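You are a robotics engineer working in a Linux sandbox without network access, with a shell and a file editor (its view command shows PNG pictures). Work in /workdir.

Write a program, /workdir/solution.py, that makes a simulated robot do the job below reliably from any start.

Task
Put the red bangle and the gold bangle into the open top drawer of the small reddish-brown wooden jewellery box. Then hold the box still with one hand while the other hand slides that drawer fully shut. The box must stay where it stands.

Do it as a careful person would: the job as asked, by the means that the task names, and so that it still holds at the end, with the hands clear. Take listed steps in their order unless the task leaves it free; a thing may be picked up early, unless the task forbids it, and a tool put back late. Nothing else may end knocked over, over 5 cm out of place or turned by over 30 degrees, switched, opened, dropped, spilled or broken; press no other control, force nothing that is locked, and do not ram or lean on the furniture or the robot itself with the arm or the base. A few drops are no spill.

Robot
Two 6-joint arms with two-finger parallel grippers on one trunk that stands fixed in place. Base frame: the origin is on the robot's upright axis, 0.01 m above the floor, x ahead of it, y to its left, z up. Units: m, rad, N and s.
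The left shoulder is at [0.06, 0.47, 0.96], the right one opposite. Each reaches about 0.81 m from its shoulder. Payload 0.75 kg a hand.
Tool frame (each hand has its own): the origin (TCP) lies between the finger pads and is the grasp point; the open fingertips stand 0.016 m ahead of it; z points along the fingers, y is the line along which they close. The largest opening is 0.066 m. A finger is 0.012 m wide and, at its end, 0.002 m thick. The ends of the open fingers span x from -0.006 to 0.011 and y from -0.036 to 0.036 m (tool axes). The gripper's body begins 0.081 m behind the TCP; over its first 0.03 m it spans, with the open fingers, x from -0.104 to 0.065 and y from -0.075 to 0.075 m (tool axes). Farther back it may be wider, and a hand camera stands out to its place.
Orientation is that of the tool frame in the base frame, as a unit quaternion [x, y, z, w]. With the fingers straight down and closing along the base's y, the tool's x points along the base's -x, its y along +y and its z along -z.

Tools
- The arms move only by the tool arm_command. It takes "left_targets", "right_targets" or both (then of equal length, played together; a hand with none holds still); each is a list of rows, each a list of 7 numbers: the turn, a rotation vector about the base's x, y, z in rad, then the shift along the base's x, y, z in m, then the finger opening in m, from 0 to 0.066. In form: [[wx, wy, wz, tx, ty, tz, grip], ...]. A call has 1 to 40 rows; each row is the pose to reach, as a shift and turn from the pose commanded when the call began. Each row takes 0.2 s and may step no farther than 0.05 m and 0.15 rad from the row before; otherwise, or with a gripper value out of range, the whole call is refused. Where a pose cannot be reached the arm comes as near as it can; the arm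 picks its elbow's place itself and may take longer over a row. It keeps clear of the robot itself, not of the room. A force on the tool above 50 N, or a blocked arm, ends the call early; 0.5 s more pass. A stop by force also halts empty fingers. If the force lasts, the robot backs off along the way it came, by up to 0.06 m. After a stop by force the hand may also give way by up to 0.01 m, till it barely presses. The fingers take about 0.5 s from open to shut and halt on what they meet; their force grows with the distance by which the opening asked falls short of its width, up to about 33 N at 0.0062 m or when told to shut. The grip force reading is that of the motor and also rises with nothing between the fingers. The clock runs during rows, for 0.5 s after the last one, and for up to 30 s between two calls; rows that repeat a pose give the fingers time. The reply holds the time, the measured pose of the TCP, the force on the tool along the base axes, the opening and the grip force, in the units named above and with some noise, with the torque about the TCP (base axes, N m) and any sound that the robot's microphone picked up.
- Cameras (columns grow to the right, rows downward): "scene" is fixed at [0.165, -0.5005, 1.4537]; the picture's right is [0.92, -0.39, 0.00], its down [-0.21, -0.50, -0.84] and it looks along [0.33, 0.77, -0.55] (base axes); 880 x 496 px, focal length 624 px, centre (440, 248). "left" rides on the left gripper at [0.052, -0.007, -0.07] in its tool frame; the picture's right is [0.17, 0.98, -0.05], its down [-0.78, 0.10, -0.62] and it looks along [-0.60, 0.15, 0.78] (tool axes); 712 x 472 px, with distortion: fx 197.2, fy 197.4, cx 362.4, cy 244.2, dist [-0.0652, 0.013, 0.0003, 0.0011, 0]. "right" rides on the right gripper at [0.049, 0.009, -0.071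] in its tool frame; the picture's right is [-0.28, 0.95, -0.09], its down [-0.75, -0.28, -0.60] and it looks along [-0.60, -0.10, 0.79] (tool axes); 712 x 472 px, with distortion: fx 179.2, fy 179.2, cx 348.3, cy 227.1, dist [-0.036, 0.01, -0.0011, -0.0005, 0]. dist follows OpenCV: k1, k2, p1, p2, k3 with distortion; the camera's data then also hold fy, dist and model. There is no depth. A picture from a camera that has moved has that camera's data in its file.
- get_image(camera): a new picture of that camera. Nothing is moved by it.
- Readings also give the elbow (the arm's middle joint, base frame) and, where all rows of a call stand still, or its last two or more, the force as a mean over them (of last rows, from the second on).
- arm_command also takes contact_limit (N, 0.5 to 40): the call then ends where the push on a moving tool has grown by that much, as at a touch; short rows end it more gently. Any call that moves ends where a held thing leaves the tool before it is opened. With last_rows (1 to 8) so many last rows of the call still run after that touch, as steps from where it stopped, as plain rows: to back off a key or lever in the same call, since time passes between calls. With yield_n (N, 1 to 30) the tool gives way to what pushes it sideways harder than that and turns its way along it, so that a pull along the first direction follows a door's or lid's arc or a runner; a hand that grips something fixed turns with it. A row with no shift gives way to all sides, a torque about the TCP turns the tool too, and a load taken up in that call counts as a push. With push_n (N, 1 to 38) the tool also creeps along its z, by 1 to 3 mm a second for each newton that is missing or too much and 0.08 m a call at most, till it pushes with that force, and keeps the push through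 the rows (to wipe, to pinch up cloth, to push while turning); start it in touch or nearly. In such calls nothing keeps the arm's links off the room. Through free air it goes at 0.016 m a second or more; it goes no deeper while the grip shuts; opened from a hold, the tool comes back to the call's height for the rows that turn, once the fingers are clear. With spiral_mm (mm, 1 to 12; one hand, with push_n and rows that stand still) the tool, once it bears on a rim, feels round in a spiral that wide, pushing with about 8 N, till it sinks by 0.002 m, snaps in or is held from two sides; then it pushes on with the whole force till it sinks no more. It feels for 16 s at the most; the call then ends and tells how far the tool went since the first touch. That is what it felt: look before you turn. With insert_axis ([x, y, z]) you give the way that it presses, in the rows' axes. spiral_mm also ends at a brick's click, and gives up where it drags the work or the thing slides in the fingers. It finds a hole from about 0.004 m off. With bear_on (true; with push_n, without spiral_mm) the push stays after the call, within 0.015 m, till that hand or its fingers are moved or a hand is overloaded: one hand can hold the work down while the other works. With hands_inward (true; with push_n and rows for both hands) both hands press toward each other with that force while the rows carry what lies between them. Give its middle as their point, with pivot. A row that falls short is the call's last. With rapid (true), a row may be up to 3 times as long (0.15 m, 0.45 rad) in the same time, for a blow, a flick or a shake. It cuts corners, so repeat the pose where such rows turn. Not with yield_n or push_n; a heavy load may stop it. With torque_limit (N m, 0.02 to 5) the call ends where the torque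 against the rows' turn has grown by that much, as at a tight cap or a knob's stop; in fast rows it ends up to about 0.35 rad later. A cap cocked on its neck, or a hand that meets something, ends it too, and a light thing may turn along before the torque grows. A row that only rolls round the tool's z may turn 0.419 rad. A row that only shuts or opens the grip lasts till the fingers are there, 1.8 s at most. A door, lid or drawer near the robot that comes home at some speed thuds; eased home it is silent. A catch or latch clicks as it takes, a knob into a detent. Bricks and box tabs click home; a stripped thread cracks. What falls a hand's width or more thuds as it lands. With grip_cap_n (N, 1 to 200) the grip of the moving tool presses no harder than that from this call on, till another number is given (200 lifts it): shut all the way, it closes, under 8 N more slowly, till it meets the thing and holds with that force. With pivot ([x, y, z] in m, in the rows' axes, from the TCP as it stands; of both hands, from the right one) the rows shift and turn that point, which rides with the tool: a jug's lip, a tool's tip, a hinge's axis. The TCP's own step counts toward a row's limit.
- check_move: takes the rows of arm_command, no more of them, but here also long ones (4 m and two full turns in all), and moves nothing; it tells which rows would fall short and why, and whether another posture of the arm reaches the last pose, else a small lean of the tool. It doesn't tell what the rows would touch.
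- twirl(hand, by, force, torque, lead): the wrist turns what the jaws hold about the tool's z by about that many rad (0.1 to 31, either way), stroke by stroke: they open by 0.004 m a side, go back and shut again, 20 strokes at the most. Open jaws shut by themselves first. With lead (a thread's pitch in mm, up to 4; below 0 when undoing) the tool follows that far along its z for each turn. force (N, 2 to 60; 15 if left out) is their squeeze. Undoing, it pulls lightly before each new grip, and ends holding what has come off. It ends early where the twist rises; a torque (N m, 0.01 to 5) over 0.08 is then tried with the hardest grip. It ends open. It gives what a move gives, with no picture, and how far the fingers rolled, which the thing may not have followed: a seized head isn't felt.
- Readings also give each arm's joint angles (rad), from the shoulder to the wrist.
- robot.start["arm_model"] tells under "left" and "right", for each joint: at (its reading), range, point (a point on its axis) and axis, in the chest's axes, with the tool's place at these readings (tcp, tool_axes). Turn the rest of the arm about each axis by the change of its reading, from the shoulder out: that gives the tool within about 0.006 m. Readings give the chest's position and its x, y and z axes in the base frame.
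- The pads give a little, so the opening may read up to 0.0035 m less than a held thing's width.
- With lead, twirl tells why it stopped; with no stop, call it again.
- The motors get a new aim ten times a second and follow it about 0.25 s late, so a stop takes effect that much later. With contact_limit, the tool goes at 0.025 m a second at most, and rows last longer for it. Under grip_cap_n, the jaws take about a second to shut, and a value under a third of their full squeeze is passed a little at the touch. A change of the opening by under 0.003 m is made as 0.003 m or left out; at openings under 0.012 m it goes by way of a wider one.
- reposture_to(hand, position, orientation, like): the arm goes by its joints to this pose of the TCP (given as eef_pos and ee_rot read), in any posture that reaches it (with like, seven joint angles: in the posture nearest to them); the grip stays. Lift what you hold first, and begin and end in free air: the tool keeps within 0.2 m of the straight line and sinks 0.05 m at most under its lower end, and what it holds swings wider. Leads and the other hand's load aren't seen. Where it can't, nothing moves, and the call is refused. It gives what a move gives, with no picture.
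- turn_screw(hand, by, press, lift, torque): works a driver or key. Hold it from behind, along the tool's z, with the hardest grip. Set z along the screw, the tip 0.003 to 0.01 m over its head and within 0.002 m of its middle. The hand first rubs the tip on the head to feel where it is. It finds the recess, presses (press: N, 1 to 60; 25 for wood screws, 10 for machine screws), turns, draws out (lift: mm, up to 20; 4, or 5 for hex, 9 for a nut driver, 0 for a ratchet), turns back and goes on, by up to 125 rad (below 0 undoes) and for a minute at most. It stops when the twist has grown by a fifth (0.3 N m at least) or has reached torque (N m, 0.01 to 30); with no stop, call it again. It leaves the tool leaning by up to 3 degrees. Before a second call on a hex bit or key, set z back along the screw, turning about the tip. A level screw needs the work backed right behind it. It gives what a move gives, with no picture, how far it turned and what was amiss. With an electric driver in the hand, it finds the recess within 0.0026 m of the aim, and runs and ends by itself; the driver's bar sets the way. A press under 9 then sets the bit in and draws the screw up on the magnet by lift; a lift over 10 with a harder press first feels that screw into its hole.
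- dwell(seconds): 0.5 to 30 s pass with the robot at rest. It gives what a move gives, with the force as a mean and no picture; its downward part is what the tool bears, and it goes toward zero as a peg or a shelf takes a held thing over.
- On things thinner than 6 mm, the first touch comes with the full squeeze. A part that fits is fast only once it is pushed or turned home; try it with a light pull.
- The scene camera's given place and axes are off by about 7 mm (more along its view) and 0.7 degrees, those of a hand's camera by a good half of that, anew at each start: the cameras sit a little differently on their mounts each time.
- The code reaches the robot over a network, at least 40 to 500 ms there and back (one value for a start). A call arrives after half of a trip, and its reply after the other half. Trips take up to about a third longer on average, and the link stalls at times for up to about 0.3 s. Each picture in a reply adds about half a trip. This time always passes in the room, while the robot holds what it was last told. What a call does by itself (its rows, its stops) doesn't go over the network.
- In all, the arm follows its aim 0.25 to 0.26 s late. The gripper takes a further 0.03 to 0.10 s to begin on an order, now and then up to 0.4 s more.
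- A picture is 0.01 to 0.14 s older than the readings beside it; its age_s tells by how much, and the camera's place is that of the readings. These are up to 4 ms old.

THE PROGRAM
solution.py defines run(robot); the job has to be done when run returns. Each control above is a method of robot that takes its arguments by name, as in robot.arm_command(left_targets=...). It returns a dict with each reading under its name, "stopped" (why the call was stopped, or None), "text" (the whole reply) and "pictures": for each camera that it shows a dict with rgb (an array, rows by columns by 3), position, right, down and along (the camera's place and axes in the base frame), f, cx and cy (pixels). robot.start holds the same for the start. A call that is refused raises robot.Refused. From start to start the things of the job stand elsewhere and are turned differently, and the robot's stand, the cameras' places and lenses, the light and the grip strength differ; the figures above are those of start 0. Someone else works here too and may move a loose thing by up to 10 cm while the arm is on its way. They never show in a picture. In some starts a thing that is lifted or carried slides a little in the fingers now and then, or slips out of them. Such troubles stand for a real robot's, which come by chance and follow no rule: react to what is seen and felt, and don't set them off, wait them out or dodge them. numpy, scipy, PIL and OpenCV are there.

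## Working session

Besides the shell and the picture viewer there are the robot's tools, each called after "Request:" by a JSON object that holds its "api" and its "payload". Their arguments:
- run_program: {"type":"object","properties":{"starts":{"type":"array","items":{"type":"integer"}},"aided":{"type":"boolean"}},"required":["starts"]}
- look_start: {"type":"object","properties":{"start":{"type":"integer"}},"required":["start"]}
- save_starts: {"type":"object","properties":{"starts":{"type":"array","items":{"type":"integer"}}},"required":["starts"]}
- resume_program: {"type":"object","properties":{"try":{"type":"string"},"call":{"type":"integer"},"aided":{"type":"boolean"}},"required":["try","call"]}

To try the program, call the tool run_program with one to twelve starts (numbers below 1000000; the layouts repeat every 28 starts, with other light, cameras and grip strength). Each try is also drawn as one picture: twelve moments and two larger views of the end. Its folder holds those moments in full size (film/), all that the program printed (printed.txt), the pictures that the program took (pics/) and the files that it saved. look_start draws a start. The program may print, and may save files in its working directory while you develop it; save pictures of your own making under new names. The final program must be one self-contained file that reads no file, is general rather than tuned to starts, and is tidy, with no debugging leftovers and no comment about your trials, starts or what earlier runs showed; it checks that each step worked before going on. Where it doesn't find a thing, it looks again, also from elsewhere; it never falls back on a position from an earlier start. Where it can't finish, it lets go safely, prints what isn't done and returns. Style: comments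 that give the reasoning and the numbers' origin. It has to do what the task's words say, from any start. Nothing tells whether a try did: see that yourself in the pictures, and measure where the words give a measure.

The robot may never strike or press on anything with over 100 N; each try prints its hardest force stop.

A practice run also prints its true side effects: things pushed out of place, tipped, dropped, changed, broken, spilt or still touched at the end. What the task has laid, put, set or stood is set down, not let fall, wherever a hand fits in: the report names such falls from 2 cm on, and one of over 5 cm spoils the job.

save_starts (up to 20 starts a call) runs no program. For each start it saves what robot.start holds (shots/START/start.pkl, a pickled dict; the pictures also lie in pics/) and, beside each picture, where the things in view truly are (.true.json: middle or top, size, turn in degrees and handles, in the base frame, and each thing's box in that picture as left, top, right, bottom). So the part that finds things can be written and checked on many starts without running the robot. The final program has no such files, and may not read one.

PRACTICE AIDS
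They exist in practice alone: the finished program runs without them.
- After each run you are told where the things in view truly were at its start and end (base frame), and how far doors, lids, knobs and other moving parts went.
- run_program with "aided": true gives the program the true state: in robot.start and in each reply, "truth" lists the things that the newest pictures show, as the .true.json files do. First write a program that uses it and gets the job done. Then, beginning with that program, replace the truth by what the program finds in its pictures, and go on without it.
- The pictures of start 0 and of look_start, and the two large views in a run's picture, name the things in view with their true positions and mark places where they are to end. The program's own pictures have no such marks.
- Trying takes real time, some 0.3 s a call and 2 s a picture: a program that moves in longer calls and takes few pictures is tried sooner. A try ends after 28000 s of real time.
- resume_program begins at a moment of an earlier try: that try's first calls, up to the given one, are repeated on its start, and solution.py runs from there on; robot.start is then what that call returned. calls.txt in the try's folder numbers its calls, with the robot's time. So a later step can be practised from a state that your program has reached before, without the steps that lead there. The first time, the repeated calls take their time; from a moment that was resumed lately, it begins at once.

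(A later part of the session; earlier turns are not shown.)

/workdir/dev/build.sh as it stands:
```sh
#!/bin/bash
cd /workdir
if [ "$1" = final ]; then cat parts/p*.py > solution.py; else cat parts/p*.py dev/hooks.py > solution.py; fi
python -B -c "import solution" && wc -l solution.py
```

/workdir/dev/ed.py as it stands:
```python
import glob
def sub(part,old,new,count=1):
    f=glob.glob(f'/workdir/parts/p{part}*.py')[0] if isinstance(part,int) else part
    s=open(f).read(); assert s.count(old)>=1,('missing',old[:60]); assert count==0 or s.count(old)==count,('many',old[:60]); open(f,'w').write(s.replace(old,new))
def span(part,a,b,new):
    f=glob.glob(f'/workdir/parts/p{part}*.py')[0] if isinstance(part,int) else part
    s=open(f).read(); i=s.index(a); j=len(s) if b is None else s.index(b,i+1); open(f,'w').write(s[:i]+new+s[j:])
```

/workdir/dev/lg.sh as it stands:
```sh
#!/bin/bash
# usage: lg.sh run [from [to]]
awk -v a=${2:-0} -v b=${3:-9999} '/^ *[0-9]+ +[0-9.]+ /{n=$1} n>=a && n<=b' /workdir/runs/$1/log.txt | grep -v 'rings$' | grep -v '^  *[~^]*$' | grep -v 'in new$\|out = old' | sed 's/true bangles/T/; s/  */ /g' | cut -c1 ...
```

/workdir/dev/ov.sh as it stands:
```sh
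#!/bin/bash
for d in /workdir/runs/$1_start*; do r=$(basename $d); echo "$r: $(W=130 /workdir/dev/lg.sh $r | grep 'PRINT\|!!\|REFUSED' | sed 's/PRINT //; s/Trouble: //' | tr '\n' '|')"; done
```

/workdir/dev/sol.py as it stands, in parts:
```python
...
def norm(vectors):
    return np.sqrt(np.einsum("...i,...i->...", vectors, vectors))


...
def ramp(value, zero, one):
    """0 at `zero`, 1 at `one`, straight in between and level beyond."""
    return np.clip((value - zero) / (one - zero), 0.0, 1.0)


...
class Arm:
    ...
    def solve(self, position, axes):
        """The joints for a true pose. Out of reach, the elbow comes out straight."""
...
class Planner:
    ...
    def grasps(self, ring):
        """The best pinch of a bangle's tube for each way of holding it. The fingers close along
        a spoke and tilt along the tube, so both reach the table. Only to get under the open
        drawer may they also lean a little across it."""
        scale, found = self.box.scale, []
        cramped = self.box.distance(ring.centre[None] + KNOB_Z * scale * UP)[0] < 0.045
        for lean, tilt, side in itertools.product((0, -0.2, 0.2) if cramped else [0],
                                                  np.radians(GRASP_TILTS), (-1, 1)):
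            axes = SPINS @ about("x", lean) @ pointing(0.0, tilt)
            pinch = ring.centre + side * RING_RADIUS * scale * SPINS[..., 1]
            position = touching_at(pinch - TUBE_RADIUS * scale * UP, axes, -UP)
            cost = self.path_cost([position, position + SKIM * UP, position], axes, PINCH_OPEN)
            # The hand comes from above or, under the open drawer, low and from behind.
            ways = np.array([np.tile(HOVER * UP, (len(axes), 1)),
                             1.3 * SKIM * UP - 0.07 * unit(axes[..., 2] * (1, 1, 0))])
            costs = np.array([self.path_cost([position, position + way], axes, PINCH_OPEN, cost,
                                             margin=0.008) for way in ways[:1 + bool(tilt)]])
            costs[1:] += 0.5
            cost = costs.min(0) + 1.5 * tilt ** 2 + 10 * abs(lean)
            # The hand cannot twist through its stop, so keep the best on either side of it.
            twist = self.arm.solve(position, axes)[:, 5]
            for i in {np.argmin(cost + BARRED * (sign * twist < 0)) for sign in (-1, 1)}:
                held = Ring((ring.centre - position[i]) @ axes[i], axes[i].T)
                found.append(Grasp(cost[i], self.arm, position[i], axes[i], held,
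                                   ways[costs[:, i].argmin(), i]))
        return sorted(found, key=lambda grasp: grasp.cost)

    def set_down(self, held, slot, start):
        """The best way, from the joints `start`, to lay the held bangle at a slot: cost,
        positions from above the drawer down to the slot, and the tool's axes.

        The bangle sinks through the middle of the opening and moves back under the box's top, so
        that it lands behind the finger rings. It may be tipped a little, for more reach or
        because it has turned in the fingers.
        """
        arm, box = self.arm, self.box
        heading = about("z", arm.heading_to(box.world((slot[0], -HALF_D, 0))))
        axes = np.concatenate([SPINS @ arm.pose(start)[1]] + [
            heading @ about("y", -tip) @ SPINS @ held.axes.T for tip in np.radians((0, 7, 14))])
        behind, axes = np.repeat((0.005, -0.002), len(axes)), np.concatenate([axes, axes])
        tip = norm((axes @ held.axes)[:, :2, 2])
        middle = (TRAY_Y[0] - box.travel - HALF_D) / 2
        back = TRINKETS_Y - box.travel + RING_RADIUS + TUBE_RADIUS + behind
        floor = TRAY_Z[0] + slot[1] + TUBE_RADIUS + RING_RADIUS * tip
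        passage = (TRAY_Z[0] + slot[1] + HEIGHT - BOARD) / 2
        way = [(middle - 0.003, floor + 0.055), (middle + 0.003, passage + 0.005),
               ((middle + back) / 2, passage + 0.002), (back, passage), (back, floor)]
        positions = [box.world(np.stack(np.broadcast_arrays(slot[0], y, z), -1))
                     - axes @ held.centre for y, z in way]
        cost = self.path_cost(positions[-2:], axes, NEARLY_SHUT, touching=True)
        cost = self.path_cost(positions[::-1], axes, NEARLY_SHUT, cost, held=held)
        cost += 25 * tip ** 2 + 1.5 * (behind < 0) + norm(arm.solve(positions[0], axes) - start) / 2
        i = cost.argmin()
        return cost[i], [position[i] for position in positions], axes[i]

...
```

```bash
cd /workdir/dev && python - <<'E'
from ed import *
sub(7,"""        cost += 25 * tip ** 2 + 1.5 * (behind < 0) + norm(arm.solve(positions[0], axes) - start) / 2
""","""        # A twist that would pass the wrist's stop has to go the long way round.
        move = arm.solve(positions[0], axes) - start
        cost += 25 * tip ** 2 + 1.5 * (behind < 0) + norm(move) / 2 + 8 * ramp(abs(move[:, 5]), 3, 5)
""")
sub(7,"""            # The hand comes from above or, under the open drawer, low and from behind.
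""","""            # The hand comes from above. Under the open drawer it has to come low and from
            # behind, though that takes the bangle toward the dresser's edge.
""")
sub(7,"costs[1:] += 0.5","costs[1:] += 2.5")
E
(OMP_NUM_THREADS=1 python t_plan.py 0 14 > /tmp/a.txt &) ; sleep 3; OMP_NUM_THREADS=1 python t_plan.py 14 28 > /tmp/b.txt; sleep 45; cat /tmp/a.txt /tmp/b.txt | cut -c1-190
```

```text
 0 | l 39,157 g1.8 t-28 p13.2 t-38 4s/20 4s/14 | r -39,150 g2.4 t45 p7.1 t45 6s/21 3s/12 | hold l [ 0.    -0.035] t30 push -0.05 t-80 14s
 1 | l -39,165 g0.5 t-28 p27.5 t-41 4s/48 3s/19 | relay r[-160.  -90.] 6s/12 l -39,165 g0.5 t-28 p9.5 t-41 4s/53 3s/29 | hold l [-0.08  -0.035] t30 push -0.033 t80 20s
 2 | r -39,150 g5.8 t-28s p3.6 t-28 4s/55 3s/17 | r 39,150 g1.0 t-28 p1.0 t-28 6s/23 3s/18 | hold l [-0.025 -0.035] t30 push 0.033 t-65 10s
 3 | r 39,150 g0.7 t-28 p12.9 t-28 5s/40 3s/17 | r -39,150 g8.9 t-38s p3.1 t-38 7s/18 3s/11 | hold l [-0.025 -0.035] t30 push 0.033 t-65 10s
 4 | l -39,153 g0.9 t-28 p6.1 t-34 5s/32 3s/22 | r 39,150 g1.7 t-37 p2.7 t-37 4s/32 3s/20 | hold l [-0.08  -0.035] t42 push -0.033 t80 12s
 5 | r -39,150 g0.5 t-28 p2.9 t-28 4s/78 3s/20 | r 39,150 g0.8 t-28 p1.1 t-28 6s/21 3s/19 | hold l [-0.08  -0.035] t42 push -0.033 t65 6s
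 6 | r 39,150 g0.5 t-28 p4.0 t-28 5s/72 4s/16 | r -39,150 g1.5 t27 p1.4 t27 6s/30 3s/16 | hold l [-0.025 -0.035] t42 push 0.033 t80 10s
 7 | r 39,153 g0.6 t-28 p5.9 t-33 5s/51 4s/16 | r -39,153 g1.5 t-28 p1.3 t-34 7s/30 3s/18 | hold l [ 0.    -0.035] t42 push -0.05 t-65 10s
 8 | r 39,150 g0.9 t37 p6.8 t37 5s/51 3s/18 | r -39,153 g0.9 t-28 p2.8 t-35 6s/39 3s/23 | hold l [-0.025 -0.035] t42 push 0.033 t-65 8s
 9 | l -39,157 g0.1 t-16 p5.9 t-28 4s/94 3s/23 | r 39,150 g1.2 t-37 p1.9 t-37 6s/22 3s/19 | hold l [-0.025 -0.035] t30 push 0.033 t-65 7s
10 | r 39,150 g1.3 t-28 p2.8 t-28 5s/40 4s/16 | r -39,150 g0.7 t27 p1.0 t27 6s/41 3s/18 | hold l [-0.025 -0.035] t42 push 0.033 t-65 11s
11 | r -39,150 g0.1 t-16 p3.0 t-16 4s/86 3s/17 | r 39,150 g0.2 t-16 p1.3 t-16 6s/36 3s/17 | hold r [ 0.    -0.035] t0 push -0.065 t-80 15s
12 | r 39,150 g3.0 t-37 p3.6 t-37 6s/25 4s/19 | r -39,150 g1.0 t-28 p0.8 t-28 6s/25 3s/18 | hold l [ 0.    -0.035] t42 push 0.05 t65 14s
13 | r 39,150 g0.5 t-28 p11.0 t-28 5s/55 3s/15 | r -39,150 g7.9 t-38s p2.4 t-38 7s/22 3s/18 | hold l [-0.025 -0.035] t42 push 0.033 t-65 9s
14 | l -39,157 g0.8 t27 p14.0 t39 4s/38 3s/17 | r -39,161 g2.0 t-37 p8.2 t-44 6s/22 3s/11 | hold l [-0.08  -0.035] t30 push -0.033 t-65 11s
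15 | l -39,157 g1.3 t-28 p7.4 t-40 4s/22 2s/10 | r 39,150 g1.2 t-28 p0.9 t-28 6s/22 3s/14 | hold l [-0.025 -0.035] t42 push 0.033 t-65 11s
16 | l -39,157 g0.8 t-28 p8.4 t-42 4s/25 3s/24 | r 39,150 g0.5 t16 p1.7 t16 4s/35 3s/18 | hold r [ 0.    -0.035] t42 push -0.05 t-80 11s
17 | l -39,150 g0.7 t27 p5.9 t27 5s/18 3s/21 | r 39,157 g0.8 t-28 p3.7 t-38 4s/30 4s/23 | hold r [ 0.025 -0.035] t42 push -0.033 t50 14s
18 | l -39,165 g1.4 t45 p15.2 t58 4s/35 3s/19 | r 39,150 g2.3 t-37 p1.3 t-37 4s/15 3s/19 | hold r [ 0.    -0.035] t42 push -0.033 t65 18s
19 | r -39,150 g0.5 t-16 p3.8 t-16 4s/36 3s/16 | r 39,150 g0.5 t-16 p1.5 t-16 6s/37 3s/16 | hold l [-0.09  -0.065] t70 push 0.033 t-80 13s
20 | l -39,157 g0.5 t-28 p12.2 t-40 4s/118 3s/25 | r 39,150 g2.0 t45 p6.5 t45 4s/18 3s/12 | hold l [-0.025 -0.035] t42 push 0.033 t50 18s
21 | r -39,150 g3.0 t-28 p3.7 t-28 4s/19 3s/17 | r 39,150 g1.2 t-16 p1.5 t-16 5s/21 3s/21 | hold l [-0.09  -0.065] t78 push -0.033 t-65 14s
22 | l -39,161 g1.1 t37 p19.0 t44 4s/34 3s/12 | r -39,165 g1.6 t-37 p10.1 t-51 7s/19 4s/36 | hold l [-0.08  -0.035] t42 push -0.033 t65 11s
23 | r 39,153 g1.2 t-37 p9.9 t-44 4s/37 3s/7 | r -39,153 g1.3 t-37 p4.3 t-44 7s/25 3s/11 | hold l [-0.025 -0.055] t42 push 0.033 t65 18s
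24 | r -39,150 g1.2 t-37 p3.1 t-37 5s/63 4s/15 | r 39,150 g1.2 t-37 p0.9 t-37 7s/24 3s/21 | hold l [-0.08  -0.035] t42 push -0.033 t-65 8s
25 | l -39,153 g1.5 t27 p6.3 t34 3s/31 3s/14 | r 39,150 g1.2 t-37 p1.0 t-37 7s/35 3s/20 | hold l [ 0.    -0.035] t42 push 0.05 t-65 11s
26 | l -39,157 g0.5 t27 p8.8 t39 4s/59 3s/23 | r 39,150 g4.1 t20 p1.6 t20 5s/19 3s/14 | hold l [-0.025 -0.035] t30 push 0.033 t-65 11s
27 | l -39,150 g0.3 t27 p4.9 t27 3s/69 3s/20 | r 39,150 g0.7 t27 p1.2 t27 6s/22 3s/21 | hold l [-0.025 -0.055] t42 push 0.033 t-80 10s
```

```bash
cd /workdir && W=200 dev/lg.sh 013_start25 13 20 | grep -v 'fingers'; dev/build.sh
```

```text
 13 30.4 travel right [0 -1 -0] q [1.13 0.01 1.45 -0.45 1.22 -0.15] bias [2 1 -0 -6 -3 3] open 0.0661
 14 30.4 view right ok 0.85 179 boxerr [1.0 1.1 -3.7 0.8 -0.3 -0.4] cam [2.6 -0.2 -2.6 0.6 -4.9 0.6] T [-154 11 7]t0 [261 -109 7]t0
 14 30.4 rings [260 -109 3] 0.87/-0.27 [-156 4 4] 0.57/0.64 [-199 -183 4] 0.44/0.17
 14 30.4 rings [49 -102 145] 0.41/0.77
 14 30.4 plan red left cost 0.7 up [0.28 0.00 -0.96] out [0 0 50]
 15 39.0 travel right [0 -1 2] q [1.30 -0.20 1.44 -0.00 1.90 0.00] bias [3 3 2 -5 -3 1] open 0.0661
 16 44.2 travel left [1 -1 4] q [-0.87 0.52 1.51 0.12 0.84 2.79] bias [-1 2 1 -3 -3 1] open 0.0361
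 17 44.2 view left NO 0.56 36 boxerr [1.0 1.1 -3.7 0.8 -0.3 -0.4] cam [0.1 -0.6 -3.8 2.9 1.5 -0.3] T [-154 11 7]t0 [261 -109 7]t0
 17 44.2 rings [-155 18 5] 0.87/0.79 [-78 -225 4] 0.53/-1.02 [-30 -218 4] 0.41/-0.92 [-121 -207 4] 0.51/-1.09
 17 44.2 plan red left cost 1.0 up [0.28 0.00 -0.96] out [0 0 50]
 18 50.7 travel left [1 -0 -0] q [-0.83 0.51 1.53 0.10 0.82 2.85] bias [-2 1 2 -0 -1 -1] open 0.0361
 19 50.7 view left ok 0.61 38 boxerr [3.8 1.0 -4.1 0.6 -0.1 -0.3] cam [0.0 0.3 -3.8 0.7 5.3 -1.4] T [-156 9 7]t0 [258 -110 7]t0
 19 50.7 rings [-159 12 4] 0.90/0.84 [-64 -204 4] 0.53/-0.90 [-91 -213 4] 0.51/-0.85 [-70 -218 4] 0.52/-0.82
 20 52.9 glide left [-0 -2 -0] F [2 -2 6]
1921 solution.py
```

Request:
{"api": "run_program", "payload": {"starts": [28,29,30,31,39,41,42,46,47,49,50,54], "aided": true}}

```text
start 28: the program ran to its end; ended at 240 s after 129 calls; force stops 0; side effects: bangle was dropped, not set down; bangle was let fall 8 cm into its place; picture: runs/014_start28/film.png
truly, at the start (base frame, m): bangle middle [0.465, 0.284, 0.759], turned 166.0 degrees; jewels drawer4 top [0.517, 0.094, 0.902], turned -33.0 degrees; bangle middle [0.591, -0.025, 0.759], turned 76.0 degrees; jewelry chest middle [0.572, 0.179, 0.851], turned -33.0 degrees; jewelry chest top drawer middle [0.508, 0.08, 0.909], slid to 0.0977 (shut 0.0, open 0.098); finger ring middle [0.448, 0.09, 0.905], turned -33.0 degrees; finger ring middle [0.488, 0.065, 0.905], turned -34.0 degrees; finger ring middle [0.531, 0.044, 0.905], turned -30.0 degrees; jewelry chest third drawer middle [0.561, 0.162, 0.867], slid to 0.0 (shut 0.0, open 0.098); jewelry chest second drawer middle [0.561, 0.162, 0.824], slid to 0.0 (shut 0.0, open 0.098)
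truly, at the end (base frame, m): bangle middle [0.549, 0.211, 0.906], turned -169.0 degrees; jewels drawer4 top [0.573, 0.178, 0.902], turned -34.0 degrees; bangle middle [0.596, 0.135, 0.906], turned -54.0 degrees; jewelry chest middle [0.575, 0.18, 0.851], turned -34.0 degrees; jewelry chest top drawer middle [0.563, 0.163, 0.909], slid to 0.0 (shut 0.0, open 0.098)
truly, parts that move: jewelry chest top drawer slides from 0 (shut) to 98 (open) mm: 97.7 at the start, -0 to 97.7 on the way, 0 at the end; jewelry chest third drawer slides from 0 (shut) to 98 (open) mm: 0 at the start, 0 to 0 on the way, 0 at the end; jewelry chest second drawer slides from 0 (shut) to 98 (open) mm: 0 at the start, 0 to 0 on the way, 0 at the end; jewelry chest bottom drawer slides from 0 (shut) to 98 (open) mm: 0 at the start, 0 to 0 on the way, 0 at the end; bureau top left drawer slides from 0 (shut) to 316 (open) mm: 0 at the start, 0 to 0 on the way, 0 at the end; bureau middle left drawer slides from 0 (shut) to 316 (open) mm: 0 at the start, 0 to 0 on the way, 0 at the end; bureau top centre drawer slides from 0 (shut) to 316 (open) mm: 0 at the start, 0 to 0 on the way, 0 at the end

start 29: the program ran to its end; ended at 309 s after 175 calls; force stops 0; side effects: none; picture: runs/014_start29/film.png
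truly, at the start (base frame, m): bangle middle [0.439, 0.154, 0.846], turned -71.0 degrees; jewels drawer4 top [0.577, 0.054, 1.004], turned -32.0 degrees; bangle middle [0.696, -0.169, 0.846], turned 73.0 degrees; jewelry chest middle [0.631, 0.14, 0.947], turned -32.0 degrees; jewelry chest top drawer middle [0.567, 0.037, 1.011], slid to 0.099 (shut 0.0, open 0.108); alarm clock middle [0.557, 0.361, 0.922], turned -24.0 degrees
truly, at the end (base frame, m): bangle middle [0.605, 0.172, 1.008], turned -50.0 degrees; bangle middle [0.606, 0.173, 1.017], turned 124.0 degrees; jewelry chest middle [0.631, 0.14, 0.947], turned -32.0 degrees; jewelry chest top drawer middle [0.619, 0.121, 1.011], slid to 0.0 (shut 0.0, open 0.108)
truly, parts that move: jewelry chest top drawer slides from 0 (shut) to 108 (open) mm: 99 at the start, -0 to 99 on the way, 0 at the end; jewelry chest third drawer slides from 0 (shut) to 108 (open) mm: 0 at the start, 0 to 0 on the way, 0 at the end; jewelry chest second drawer slides from 0 (shut) to 108 (open) mm: 0 at the start, 0 to 0 on the way, 0 at the end; jewelry chest bottom drawer slides from 0 (shut) to 108 (open) mm: 0 at the start, 0 to 0 on the way, 0 at the end; bureau top left drawer slides from 0 (shut) to 349 (open) mm: 0 at the start, 0 to 0 on the way, 0 at the end; bureau top centre drawer slides from 0 (shut) to 349 (open) mm: 0 at the start, 0 to 0 on the way, 0 at the end

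start 30: the program ran to its end; ended at 203 s after 138 calls; force stops 0; side effects: none; picture: runs/014_start30/film.png
truly, at the start (base frame, m): bangle middle [0.423, 0.039, 0.76], turned -78.0 degrees; jewels drawer4 top [0.514, -0.019, 0.901], turned -32.0 degrees; bangle middle [0.618, -0.145, 0.76], turned 66.0 degrees; jewelry chest middle [0.568, 0.065, 0.851], turned -32.0 degrees; jewelry chest top drawer middle [0.505, -0.033, 0.908], slid to 0.0964 (shut 0.0, open 0.096); finger ring middle [0.446, -0.024, 0.904], turned -32.0 degrees; finger ring middle [0.485, -0.048, 0.904], turned -33.0 degrees; finger ring middle [0.528, -0.069, 0.904], turned -29.0 degrees; jewelry chest third drawer middle [0.557, 0.048, 0.866], slid to 0.0 (shut 0.0, open 0.096); jewelry chest second drawer middle [0.557, 0.048, 0.824], slid to 0.0 (shut 0.0, open 0.096); jewelry chest bottom drawer middle [0.557, 0.048, 0.782], slid to 0.0 (shut 0.0, open 0.096)
truly, at the end (base frame, m): bangle middle [0.542, 0.099, 0.905], turned -16.0 degrees; jewels drawer4 top [0.567, 0.063, 0.901], turned -32.0 degrees; bangle middle [0.605, 0.058, 0.905], turned 79.0 degrees; jewelry chest middle [0.568, 0.065, 0.851], turned -32.0 degrees; jewelry chest top drawer middle [0.558, 0.048, 0.908], slid to 0.0 (shut 0.0, open 0.096)
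truly, parts that move: jewelry chest top drawer slides from 0 (shut) to 96 (open) mm: 96.4 at the start, -0 to 96.4 on the way, 0 at the end; jewelry chest third drawer slides from 0 (shut) to 96 (open) mm: 0 at the start, 0 to 0.1 on the way, 0.1 at the end; jewelry chest second drawer slides from 0 (shut) to 96 (open) mm: 0 at the start, 0 to 0.1 on the way, 0.1 at the end; jewelry chest bottom drawer slides from 0 (shut) to 96 (open) mm: 0 at the start, 0 to 0.1 on the way, 0.1 at the end; bureau top left drawer slides from 0 (shut) to 312 (open) mm: 0 at the start, 0 to 0 on the way, 0 at the end; bureau top centre drawer slides from 0 (shut) to 312 (open) mm: 0 at the start, 0 to 0 on the way, 0 at the end; bureau middle left drawer slides from 0 (shut) to 312 (open) mm: 0 at the start, 0 to 0 on the way, 0 at the end

start 31: the program ran to its end; ended at 206 s after 126 calls; force stops 0; side effects: bangle was dropped, not set down; bangle was let fall 6 cm into its place; picture: runs/014_start31/film.png
truly, at the start (base frame, m): bangle middle [0.365, 0.13, 0.754], turned 144.0 degrees; jewels drawer4 top [0.519, -0.024, 0.895], turned -45.0 degrees; bangle middle [0.529, -0.086, 0.754], turned 133.0 degrees; jewelry chest middle [0.588, 0.044, 0.845], turned -45.0 degrees; jewelry chest top drawer middle [0.507, -0.036, 0.902], slid to 0.0945 (shut 0.0, open 0.097); finger ring middle [0.451, -0.013, 0.898], turned -45.0 degrees; finger ring middle [0.484, -0.046, 0.898], turned -46.0 degrees; finger ring middle [0.521, -0.076, 0.898], turned -42.0 degrees; jewelry chest third drawer middle [0.574, 0.03, 0.86], slid to 0.0 (shut 0.0, open 0.097); jewelry chest second drawer middle [0.574, 0.03, 0.818], slid to 0.0 (shut 0.0, open 0.097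); alarm clock middle [0.557, 0.248, 0.822], turned -99.0 degrees
truly, at the end (base frame, m): bangle middle [0.631, 0.027, 0.899], turned 151.0 degrees; bangle middle [0.583, 0.062, 0.903], turned -96.0 degrees; jewelry chest middle [0.589, 0.045, 0.845], turned -45.0 degrees; jewelry chest top drawer middle [0.575, 0.031, 0.902], slid to 0.0 (shut 0.0, open 0.097)
truly, parts that move: jewelry chest top drawer slides from 0 (shut) to 97 (open) mm: 94.5 at the start, -0 to 94.5 on the way, 0 at the end; jewelry chest third drawer slides from 0 (shut) to 97 (open) mm: 0 at the start, 0 to 0 on the way, 0 at the end; jewelry chest second drawer slides from 0 (shut) to 97 (open) mm: 0 at the start, 0 to 0 on the way, 0 at the end; jewelry chest bottom drawer slides from 0 (shut) to 97 (open) mm: 0 at the start, 0 to 0 on the way, 0 at the end; bureau top left drawer slides from 0 (shut) to 312 (open) mm: 0 at the start, 0 to 0 on the way, 0 at the end; bureau middle left drawer slides from 0 (shut) to 312 (open) mm: 0 at the start, 0 to 0 on the way, 0 at the end; bureau top centre drawer slides from 0 (shut) to 312 (open) mm: 0 at the start, 0 to 0 on the way, 0 at the end

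start 39: the program ran to its end; ended at 219 s after 133 calls; force stops 0; side effects: none; picture: runs/014_start39/film.png
truly, at the start (base frame, m): bangle middle [0.391, -0.092, 0.773], turned 54.0 degrees; jewels drawer4 top [0.367, -0.313, 0.915], turned -83.0 degrees; bangle middle [0.446, -0.532, 0.773], turned 118.0 degrees; jewelry chest middle [0.466, -0.301, 0.864], turned -83.0 degrees; jewelry chest top drawer middle [0.349, -0.315, 0.922], slid to 0.0973 (shut 0.0, open 0.097); finger ring middle [0.336, -0.356, 0.918], turned -80.0 degrees; finger ring middle [0.325, -0.309, 0.918], turned -84.0 degrees; finger ring middle [0.319, -0.263, 0.918], turned -83.0 degrees; jewelry chest third drawer middle [0.446, -0.304, 0.879], slid to 0.0 (shut 0.0, open 0.097); jewelry chest second drawer middle [0.446, -0.304, 0.837], slid to 0.0 (shut 0.0, open 0.097); jewelry chest bottom drawer middle [0.446, -0.304, 0.795], slid to 0.0 (shut 0.0, open 0.097)
truly, at the end (base frame, m): jewelry chest middle [0.466, -0.301, 0.864], turned -83.0 degrees; jewelry chest top drawer middle [0.446, -0.304, 0.922], slid to 0.0 (shut 0.0, open 0.097); jewelry chest third drawer middle [0.446, -0.304, 0.879], slid to 0.0 (shut 0.0, open 0.097); jewelry chest second drawer middle [0.446, -0.304, 0.837], slid to 0.0 (shut 0.0, open 0.097)
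truly, parts that move: jewelry chest top drawer slides from 0 (shut) to 97 (open) mm: 97.3 at the start, -0 to 97.3 on the way, 0 at the end; jewelry chest third drawer slides from 0 (shut) to 97 (open) mm: 0 at the start, 0 to 0 on the way, 0 at the end; jewelry chest second drawer slides from 0 (shut) to 97 (open) mm: 0 at the start, 0 to 0 on the way, 0 at the end; jewelry chest bottom drawer slides from 0 (shut) to 97 (open) mm: 0 at the start, 0 to 0 on the way, 0 at the end; bureau top left drawer slides from 0 (shut) to 315 (open) mm: 0 at the start, 0 to 0 on the way, 0 at the end; bureau middle left drawer slides from 0 (shut) to 315 (open) mm: 0 at the start, 0 to 0 on the way, 0 at the end; bureau top centre drawer slides from 0 (shut) to 315 (open) mm: 0 at the start, 0 to 0 on the way, 0 at the end; bureau middle centre drawer slides from 0 (shut) to 315 (open) mm: 0 at the start, 0 to 0 on the way, 0 at the end

start 41: the program ran to its end; ended at 194 s after 134 calls; force stops 0; side effects: none; picture: runs/014_start41/film.png
truly, at the start (base frame, m): bangle middle [0.371, 0.093, 0.733], turned -165.0 degrees; jewels drawer4 top [0.545, -0.053, 0.871], turned -38.0 degrees; bangle middle [0.559, -0.128, 0.733], turned -38.0 degrees; jewelry chest middle [0.605, 0.023, 0.822], turned -38.0 degrees; jewelry chest top drawer middle [0.534, -0.066, 0.878], slid to 0.0941 (shut 0.0, open 0.094); finger ring middle [0.478, -0.051, 0.874], turned -38.0 degrees; finger ring middle [0.514, -0.079, 0.874], turned -39.0 degrees; finger ring middle [0.553, -0.103, 0.874], turned -35.0 degrees; jewelry chest third drawer middle [0.592, 0.008, 0.837], slid to 0.0 (shut 0.0, open 0.094)
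truly, at the end (base frame, m): bangle middle [0.644, 0.011, 0.875], turned -157.0 degrees; bangle middle [0.584, 0.056, 0.875], turned -51.0 degrees; jewelry chest middle [0.606, 0.023, 0.822], turned -38.0 degrees; jewelry chest top drawer middle [0.594, 0.008, 0.878], slid to 0.0 (shut 0.0, open 0.094)
truly, parts that move: jewelry chest top drawer slides from 0 (shut) to 94 (open) mm: 94.1 at the start, -0 to 94.1 on the way, 0 at the end; jewelry chest third drawer slides from 0 (shut) to 94 (open) mm: 0 at the start, 0 to 0 on the way, 0 at the end; jewelry chest second drawer slides from 0 (shut) to 94 (open) mm: 0 at the start, 0 to 0 on the way, 0 at the end; jewelry chest bottom drawer slides from 0 (shut) to 94 (open) mm: 0 at the start, 0 to 0 on the way, 0 at the end; bureau top left drawer slides from 0 (shut) to 305 (open) mm: 0 at the start, 0 to 0 on the way, 0 at the end; bureau middle left drawer slides from 0 (shut) to 305 (open) mm: 0 at the start, 0 to 0 on the way, 0 at the end; bureau top centre drawer slides from 0 (shut) to 305 (open) mm: -0 at the start, -0 to -0 on the way, -0 at the end

start 42: the program ran to its end; ended at 234 s after 138 calls; force stops 0; side effects: none; picture: runs/014_start42/film.png
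truly, at the start (base frame, m): bangle middle [0.476, 0.267, 0.736], turned -94.0 degrees; jewels drawer4 top [0.595, 0.033, 0.874], turned -21.0 degrees; bangle middle [0.581, -0.048, 0.736], turned -169.0 degrees; jewelry chest middle [0.63, 0.123, 0.825], turned -21.0 degrees; jewelry chest top drawer middle [0.589, 0.017, 0.881], slid to 0.0941 (shut 0.0, open 0.094); finger ring middle [0.531, 0.014, 0.877], turned -21.0 degrees; finger ring middle [0.573, -0.001, 0.877], turned -22.0 degrees; finger ring middle [0.618, -0.012, 0.877], turned -18.0 degrees; jewelry chest third drawer middle [0.623, 0.105, 0.84], slid to 0.0 (shut 0.0, open 0.094)
truly, at the end (base frame, m): jewels drawer4 top [0.629, 0.121, 0.874], turned -21.0 degrees; jewelry chest middle [0.63, 0.123, 0.825], turned -21.0 degrees; jewelry chest top drawer middle [0.623, 0.105, 0.881], slid to 0.0 (shut 0.0, open 0.094)
truly, parts that move: jewelry chest top drawer slides from 0 (shut) to 94 (open) mm: 94.1 at the start, -0 to 94.1 on the way, 0 at the end; jewelry chest third drawer slides from 0 (shut) to 94 (open) mm: 0 at the start, 0 to 0 on the way, 0 at the end; jewelry chest second drawer slides from 0 (shut) to 94 (open) mm: 0 at the start, 0 to 0 on the way, 0 at the end; jewelry chest bottom drawer slides from 0 (shut) to 94 (open) mm: 0 at the start, 0 to 0 on the way, 0 at the end; bureau top left drawer slides from 0 (shut) to 305 (open) mm: 0 at the start, 0 to 0 on the way, 0 at the end; bureau middle left drawer slides from 0 (shut) to 305 (open) mm: 0 at the start, 0 to 0 on the way, 0 at the end; bureau top centre drawer slides from 0 (shut) to 305 (open) mm: 0 at the start, 0 to 0 on the way, 0 at the end

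start 46: the program ran to its end; ended at 248 s after 141 calls; force stops 0; side effects: none; picture: runs/014_start46/film.png
truly, at the start (base frame, m): bangle middle [0.548, 0.145, 0.845], turned 94.0 degrees; jewels drawer4 top [0.514, -0.117, 1.001], turned -100.0 degrees; bangle middle [0.446, -0.24, 0.845], turned -117.0 degrees; jewelry chest middle [0.619, -0.135, 0.945], turned -100.0 degrees; jewelry chest top drawer middle [0.495, -0.114, 1.008], slid to 0.104 (shut 0.0, open 0.106); finger ring middle [0.469, -0.152, 1.004], turned -97.0 degrees; finger ring middle [0.472, -0.1, 1.004], turned -101.0 degrees; jewelry chest third drawer middle [0.598, -0.131, 0.962], slid to 0.0 (shut 0.0, open 0.106)
truly, at the end (base frame, m): bangle middle [0.631, -0.18, 1.005], turned -143.0 degrees; jewelry chest middle [0.619, -0.135, 0.945], turned -100.0 degrees; jewelry chest top drawer middle [0.598, -0.131, 1.008], slid to 0.0 (shut 0.0, open 0.106)
truly, parts that move: jewelry chest top drawer slides from 0 (shut) to 106 (open) mm: 104 at the start, -0 to 104 on the way, 0 at the end; jewelry chest third drawer slides from 0 (shut) to 106 (open) mm: 0 at the start, 0 to 0 on the way, 0 at the end; jewelry chest second drawer slides from 0 (shut) to 106 (open) mm: 0 at the start, 0 to 0 on the way, 0 at the end; jewelry chest bottom drawer slides from 0 (shut) to 106 (open) mm: 0 at the start, 0 to 0 on the way, 0 at the end; bureau top left drawer slides from 0 (shut) to 344 (open) mm: 0 at the start, 0 to 0 on the way, 0 at the end; bureau top centre drawer slides from 0 (shut) to 344 (open) mm: 0 at the start, 0 to 0 on the way, 0 at the end

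start 47: the program ran to its end; ended at 406 s after 173 calls; force stops 0; side effects: none; picture: runs/014_start47/film.png
truly, at the start (base frame, m): bangle middle [0.472, -0.15, 0.748], turned 55.0 degrees; jewels drawer4 top [0.426, -0.294, 0.887], turned -93.0 degrees; bangle middle [0.448, -0.478, 0.748], turned 116.0 degrees; jewelry chest middle [0.521, -0.299, 0.837], turned -93.0 degrees; jewelry chest top drawer middle [0.409, -0.293, 0.894], slid to 0.093 (shut 0.0, open 0.095); finger ring middle [0.39, -0.331, 0.89], turned -90.0 degrees; finger ring middle [0.387, -0.284, 0.89], turned -94.0 degrees; finger ring middle [0.388, -0.238, 0.89], turned -93.0 degrees; jewelry chest second drawer middle [0.502, -0.298, 0.811], slid to 0.0 (shut 0.0, open 0.095); jewelry chest bottom drawer middle [0.502, -0.298, 0.77], slid to 0.0 (shut 0.0, open 0.095)
truly, at the end (base frame, m): bangle middle [0.447, -0.331, 0.891], turned 106.0 degrees; jewels drawer4 top [0.431, -0.294, 0.887], turned -93.0 degrees; bangle middle [0.45, -0.258, 0.891], turned 91.0 degrees; jewelry chest middle [0.521, -0.299, 0.837], turned -93.0 degrees; jewelry chest top drawer middle [0.414, -0.294, 0.894], slid to 0.0875 (shut 0.0, open 0.095); finger ring middle [0.395, -0.331, 0.89], turned -90.0 degrees
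truly, parts that move: jewelry chest top drawer slides from 0 (shut) to 95 (open) mm: 93 at the start, 87.5 to 93 on the way, 87.5 at the end; jewelry chest second drawer slides from 0 (shut) to 95 (open) mm: 0 at the start, 0 to 0 on the way, 0 at the end; jewelry chest bottom drawer slides from 0 (shut) to 95 (open) mm: 0 at the start, 0 to 0 on the way, 0 at the end; bureau top left drawer slides from 0 (shut) to 307 (open) mm: 0 at the start, 0 to 0 on the way, 0 at the end; jewelry chest third drawer slides from 0 (shut) to 95 (open) mm: 0 at the start, 0 to 0 on the way, 0 at the end; bureau middle left drawer slides from 0 (shut) to 307 (open) mm: 0 at the start, 0 to 0 on the way, 0 at the end; bureau top centre drawer slides from 0 (shut) to 307 (open) mm: 0 at the start, 0 to 0 on the way, 0 at the end; bureau middle centre drawer slides from 0 (shut) to 307 (open) mm: 0 at the start, 0 to 0 on the way, 0 at the end

start 49: the program ran to its end; ended at 243 s after 149 calls; force stops 0; side effects: none; picture: runs/014_start49/film.png
truly, at the start (base frame, m): bangle middle [0.522, -0.076, 0.863], turned -41.0 degrees; jewels drawer4 top [0.439, -0.284, 1.023], turned -87.0 degrees; bangle middle [0.393, -0.435, 0.863], turned 147.0 degrees; jewelry chest middle [0.551, -0.278, 0.966], turned -87.0 degrees; jewelry chest top drawer middle [0.419, -0.286, 1.031], slid to 0.1096 (shut 0.0, open 0.11); finger ring middle [0.402, -0.331, 1.026], turned -84.0 degrees; jewelry chest third drawer middle [0.529, -0.279, 0.983], slid to 0.0 (shut 0.0, open 0.11); jewelry chest second drawer middle [0.529, -0.279, 0.935], slid to 0.0 (shut 0.0, open 0.11); jewelry chest bottom drawer middle [0.529, -0.279, 0.888], slid to 0.0 (shut 0.0, open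 0.11)
truly, at the end (base frame, m): bangle middle [0.563, -0.237, 1.028], turned -16.0 degrees; bangle middle [0.571, -0.322, 1.028], turned 78.0 degrees; jewelry chest middle [0.551, -0.278, 0.966], turned -87.0 degrees; jewelry chest top drawer middle [0.529, -0.279, 1.031], slid to 0.0 (shut 0.0, open 0.11); finger ring middle [0.5, -0.218, 0.979], turned -85.0 degrees; jewelry chest third drawer middle [0.529, -0.279, 0.983], slid to 0.0 (shut 0.0, open 0.11)
truly, parts that move: jewelry chest top drawer slides from 0 (shut) to 110 (open) mm: 109.6 at the start, -0 to 109.6 on the way, 0 at the end; jewelry chest third drawer slides from 0 (shut) to 110 (open) mm: 0 at the start, 0 to 0 on the way, 0 at the end; jewelry chest second drawer slides from 0 (shut) to 110 (open) mm: 0 at the start, 0 to 0 on the way, 0 at the end; jewelry chest bottom drawer slides from 0 (shut) to 110 (open) mm: 0 at the start, 0 to 0 on the way, 0 at the end; bureau top left drawer slides from 0 (shut) to 355 (open) mm: 0 at the start, 0 to 0 on the way, 0 at the end; bureau top centre drawer slides from 0 (shut) to 355 (open) mm: -0 at the start, -0 to -0 on the way, -0 at the end

start 50: the program ran to its end; ended at 278 s after 149 calls; force stops 0; side effects: none; picture: runs/014_start50/film.png
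truly, at the start (base frame, m): bangle middle [0.439, 0.085, 0.861], turned 166.0 degrees; jewels drawer4 top [0.567, 0.012, 1.022], turned -42.0 degrees; bangle middle [0.667, -0.193, 0.861], turned 24.0 degrees; jewelry chest middle [0.643, 0.097, 0.964], turned -42.0 degrees; jewelry chest top drawer middle [0.554, -0.003, 1.03], slid to 0.1103 (shut 0.0, open 0.11)
truly, at the end (base frame, m): bangle middle [0.626, 0.14, 1.026], turned -167.0 degrees; bangle middle [0.684, 0.076, 1.026], turned 28.0 degrees; jewelry chest middle [0.643, 0.097, 0.964], turned -42.0 degrees; jewelry chest top drawer middle [0.628, 0.08, 1.03], slid to 0.0 (shut 0.0, open 0.11)
truly, parts that move: jewelry chest top drawer slides from 0 (shut) to 110 (open) mm: 110.3 at the start, -0 to 110.3 on the way, 0 at the end; jewelry chest third drawer slides from 0 (shut) to 110 (open) mm: 0 at the start, 0 to 0 on the way, 0 at the end; jewelry chest second drawer slides from 0 (shut) to 110 (open) mm: 0 at the start, 0 to 0 on the way, 0 at the end; jewelry chest bottom drawer slides from 0 (shut) to 110 (open) mm: 0 at the start, 0 to 0 on the way, 0 at the end; bureau top left drawer slides from 0 (shut) to 357 (open) mm: 0 at the start, 0 to 0 on the way, 0 at the end; bureau top centre drawer slides from 0 (shut) to 357 (open) mm: 0 at the start, 0 to 0 on the way, 0 at the end

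start 54: the program ran to its end; ended at 288 s after 162 calls; force stops 0; side effects: none; picture: runs/014_start54/film.png
truly, at the start (base frame, m): bangle middle [0.414, 0.205, 0.759], turned -67.0 degrees; jewels drawer4 top [0.49, -0.038, 0.898], turned -42.0 degrees; bangle middle [0.544, -0.154, 0.759], turned -168.0 degrees; jewelry chest middle [0.555, 0.033, 0.848], turned -42.0 degrees; jewelry chest top drawer middle [0.479, -0.051, 0.905], slid to 0.0934 (shut 0.0, open 0.095); finger ring middle [0.457, -0.062, 0.901], turned -43.0 degrees; finger ring middle [0.495, -0.089, 0.901], turned -39.0 degrees; jewelry chest third drawer middle [0.542, 0.018, 0.863], slid to 0.0 (shut 0.0, open 0.095); jewelry chest second drawer middle [0.542, 0.018, 0.822], slid to 0.0 (shut 0.0, open 0.095); alarm clock middle [0.517, 0.277, 0.826], turned -94.0 degrees; jewelry chest bottom drawer middle [0.542, 0.018, 0.78], slid to 0.0 (shut 0.0, open 0.095)
truly, at the end (base frame, m): bangle middle [0.536, 0.068, 0.902], turned -53.0 degrees; bangle middle [0.594, 0.02, 0.902], turned 173.0 degrees; jewelry chest middle [0.556, 0.033, 0.848], turned -42.0 degrees; jewelry chest top drawer middle [0.542, 0.018, 0.905], slid to 0.0 (shut 0.0, open 0.095)
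truly, parts that move: jewelry chest top drawer slides from 0 (shut) to 95 (open) mm: 93.4 at the start, -0 to 93.4 on the way, 0 at the end; jewelry chest third drawer slides from 0 (shut) to 95 (open) mm: 0 at the start, 0 to 0 on the way, 0 at the end; jewelry chest second drawer slides from 0 (shut) to 95 (open) mm: 0 at the start, 0 to 0 on the way, 0 at the end; jewelry chest bottom drawer slides from 0 (shut) to 95 (open) mm: 0 at the start, 0 to 0 on the way, 0 at the end; bureau top left drawer slides from 0 (shut) to 309 (open) mm: 0 at the start, 0 to 0 on the way, 0 at the end; bureau middle left drawer slides from 0 (shut) to 309 (open) mm: 0 at the start, 0 to 0 on the way, 0 at the end; bureau top centre drawer slides from 0 (shut) to 309 (open) mm: 0 at the start, 0 to 0 on the way, 0 at the end
```

```bash
cd /workdir && dev/ov.sh 014 | cut -c1-600; for s in 28 31; do W=200 dev/lg.sh 014_start$s | grep -B8 -A8 'left the tool; the commanded pose is now the measured one {' | grep -v fingers; done
```

```text
014_start28:  76 155.7 !! arm_command stopped in row 19 (right hand): the held thing left the tool; the commanded pose is now the measured one | 76 155.7 the right arm stopped: stopped in row 19 (right hand): the held thing left the tool; the commanded pose i|129 240.0 Done.|
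014_start29: 175 308.8 Done.|
014_start30: 138 203.0 Done.|
014_start31:  72 125.0 !! arm_command stopped in row 15 (right hand): the held thing left the tool; the commanded pose is now the measured one | 72 125.0 the right arm stopped: stopped in row 15 (right hand): the held thing left the tool; the commanded pose i|126 206.2 Done.|
014_start39: 133 218.5 Done.|
014_start41: 134 193.7 Done.|
014_start42: 138 234.1 Done.|
014_start46: 141 247.9 Done.|
014_start47:  89 161.5 !! arm_command None {'right hand out of reach, approached as far as the arm can': "row 20 (row 20: the arm would meet th| 89 161.5 the right arm stopped: right hand out of reach, approached as far as the arm can|100 193.4 !! arm_command None {'right hand out of reach, approached as far as the arm can': "row 21 (row 21: the arm would meet th|100 193.4 the right arm stopped: right hand out of reach, approached as far as the arm can|111 226.3 !! arm_command None {'right hand out of reach, approached as far as the arm can': "row 21 (row 21: the arm would meet th|111 226.3 th
014_start49: 149 242.7 Done.|
014_start50: 149 278.0 Done.|
014_start54:  74 136.2 !! arm_command stopped in row 5 (right hand): the held thing left the tool; the commanded pose is now the measured one {| 74 136.2 the right arm stopped: stopped in row 5 (right hand): the held thing left the tool; the commanded pose is|162 288.4 Done.|
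 67 125.5 grip right 0.017 0.017 0.0
 69 127.6 feel right exp 0.0 went 1.0 [0 4 2][-10 -8 5]0.4/1.8/8 1.0/3.5/8 
 71 130.1 grip right 0 0.0035 33.2
 71 130.1 touched gap -2.7
 72 130.1 view right NO 0.00 0 boxerr [-0.7 -3.5 2.2 0.3 -1.2 1.4] cam [-0.1 1.1 -0.6 -4.1 -3.1 2.2] T [-41 -82 150]t0 [127 -139 6]t8
 72 130.1 held [1.3 29.3 13.0] -> [4.8 31.2 13.4] tilt 0 at [131 -146 8] score 0.64/-0.58 open 0.0035
 73 133.4 back right [0 2 1][-9 -7 4][1 0 1] open 0.0035
 73 133.4 == put_in gold
 76 155.7 !! arm_command stopped in row 19 (right hand): the held thing left the tool; the commanded pose is now the measured one {}
 76 155.7 PRINT Trouble: the right arm stopped: stopped in row 19 (right hand): the held thing left the tool; the commanded pose is now the measured one
 76 155.7 == clear_hands
 78 162.9 travel right [-1 3 21] q [1.31 -0.15 1.33 -0.00 1.99 0.00] bias [-3 -28 30 4 -30 -1] open 0.0
 80 163.9 view scene ok 0.77 195 boxerr [-0.6 -3.3 2.2 0.3 -1.2 0.9] cam [-0.1 0.1 -0.2 -0.0 0.7 -7.3] T [-41 -83 150]t0 [41 -121 150]t0
 80 163.9 rings [-243 -305 3] 0.45/0.34
 80 163.9 rings [-39 -85 148] 0.93/1.16 [43 -122 152] 0.76/-0.22 [47 -111 146] 0.64/0.09 [14 -71 149] 0.55/0.76
 80 163.9 == shut_drawer
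 81 172.1 travel left [-1 -1 -3] q [-0.44 0.88 0.66 -0.42 1.33 0.34] bias [9 -1 9 -4 -5 9] open 0.0
 65 109.7 grip right 0.017 0.0168 0.3
 67 111.5 feel right exp 3.4 went 0.2 [1 1 1][-11 -12 7]0.4/1.9/10 0.2/4.3/12 
 69 113.6 grip right 0 0.0063 27.1
 69 113.6 touched gap 4.0
 70 113.6 view right NO 0.00 0 boxerr [2.5 3.2 0.5 -0.5 -1.4 0.0] cam [1.0 -0.0 -1.3 -3.5 -4.7 0.7] T [42 -82 152]t0 [56 -131 5]t1 [-38 -20 23]t0
 70 113.6 held [1.6 -29.1 13.3] -> [1.8 -30.3 13.3] tilt 0 at [52 -121 5] score 0.82/-0.66 open 0.0063
 71 117.4 back right [0 0 0][-10 -10 6][-0 0 -2] open 0.0063
 71 117.4 == put_in gold
 72 125.0 !! arm_command stopped in row 15 (right hand): the held thing left the tool; the commanded pose is now the measured one {}
 72 125.0 PRINT Trouble: the right arm stopped: stopped in row 15 (right hand): the held thing left the tool; the commanded pose is now the measured one
 72 125.0 == clear_hands
 73 130.3 travel right [1 3 14] q [1.30 -0.16 1.36 -0.01 1.97 -0.00] bias [-4 -26 30 7 -30 -5] open 0.0
 75 131.2 view scene ok 0.64 238 boxerr [2.0 2.6 0.5 -0.2 -1.4 -1.2] cam [0.4 -0.2 -0.0 -2.1 -3.4 -3.7] T [43 -80 152]t0 [-17 -90 156]t7
 75 131.2 rings [-184 115 5] 0.44/0.19 [-161 115 4] 0.46/0.17 [240 84 4] 0.42/-0.13
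 75 131.2 rings [-18 -85 149] 0.90/-0.19 [34 -71 150] 0.61/0.45 [36 -90 147] 0.49/0.62 [17 -128 150] 0.63/0.42
 75 131.2 == shut_drawer
 76 139.8 travel left [2 -0 -3] q [-0.73 0.81 0.88 0.04 0.77 -0.08] bias [3 -10 21 -5 -18 12] open 0.0
```

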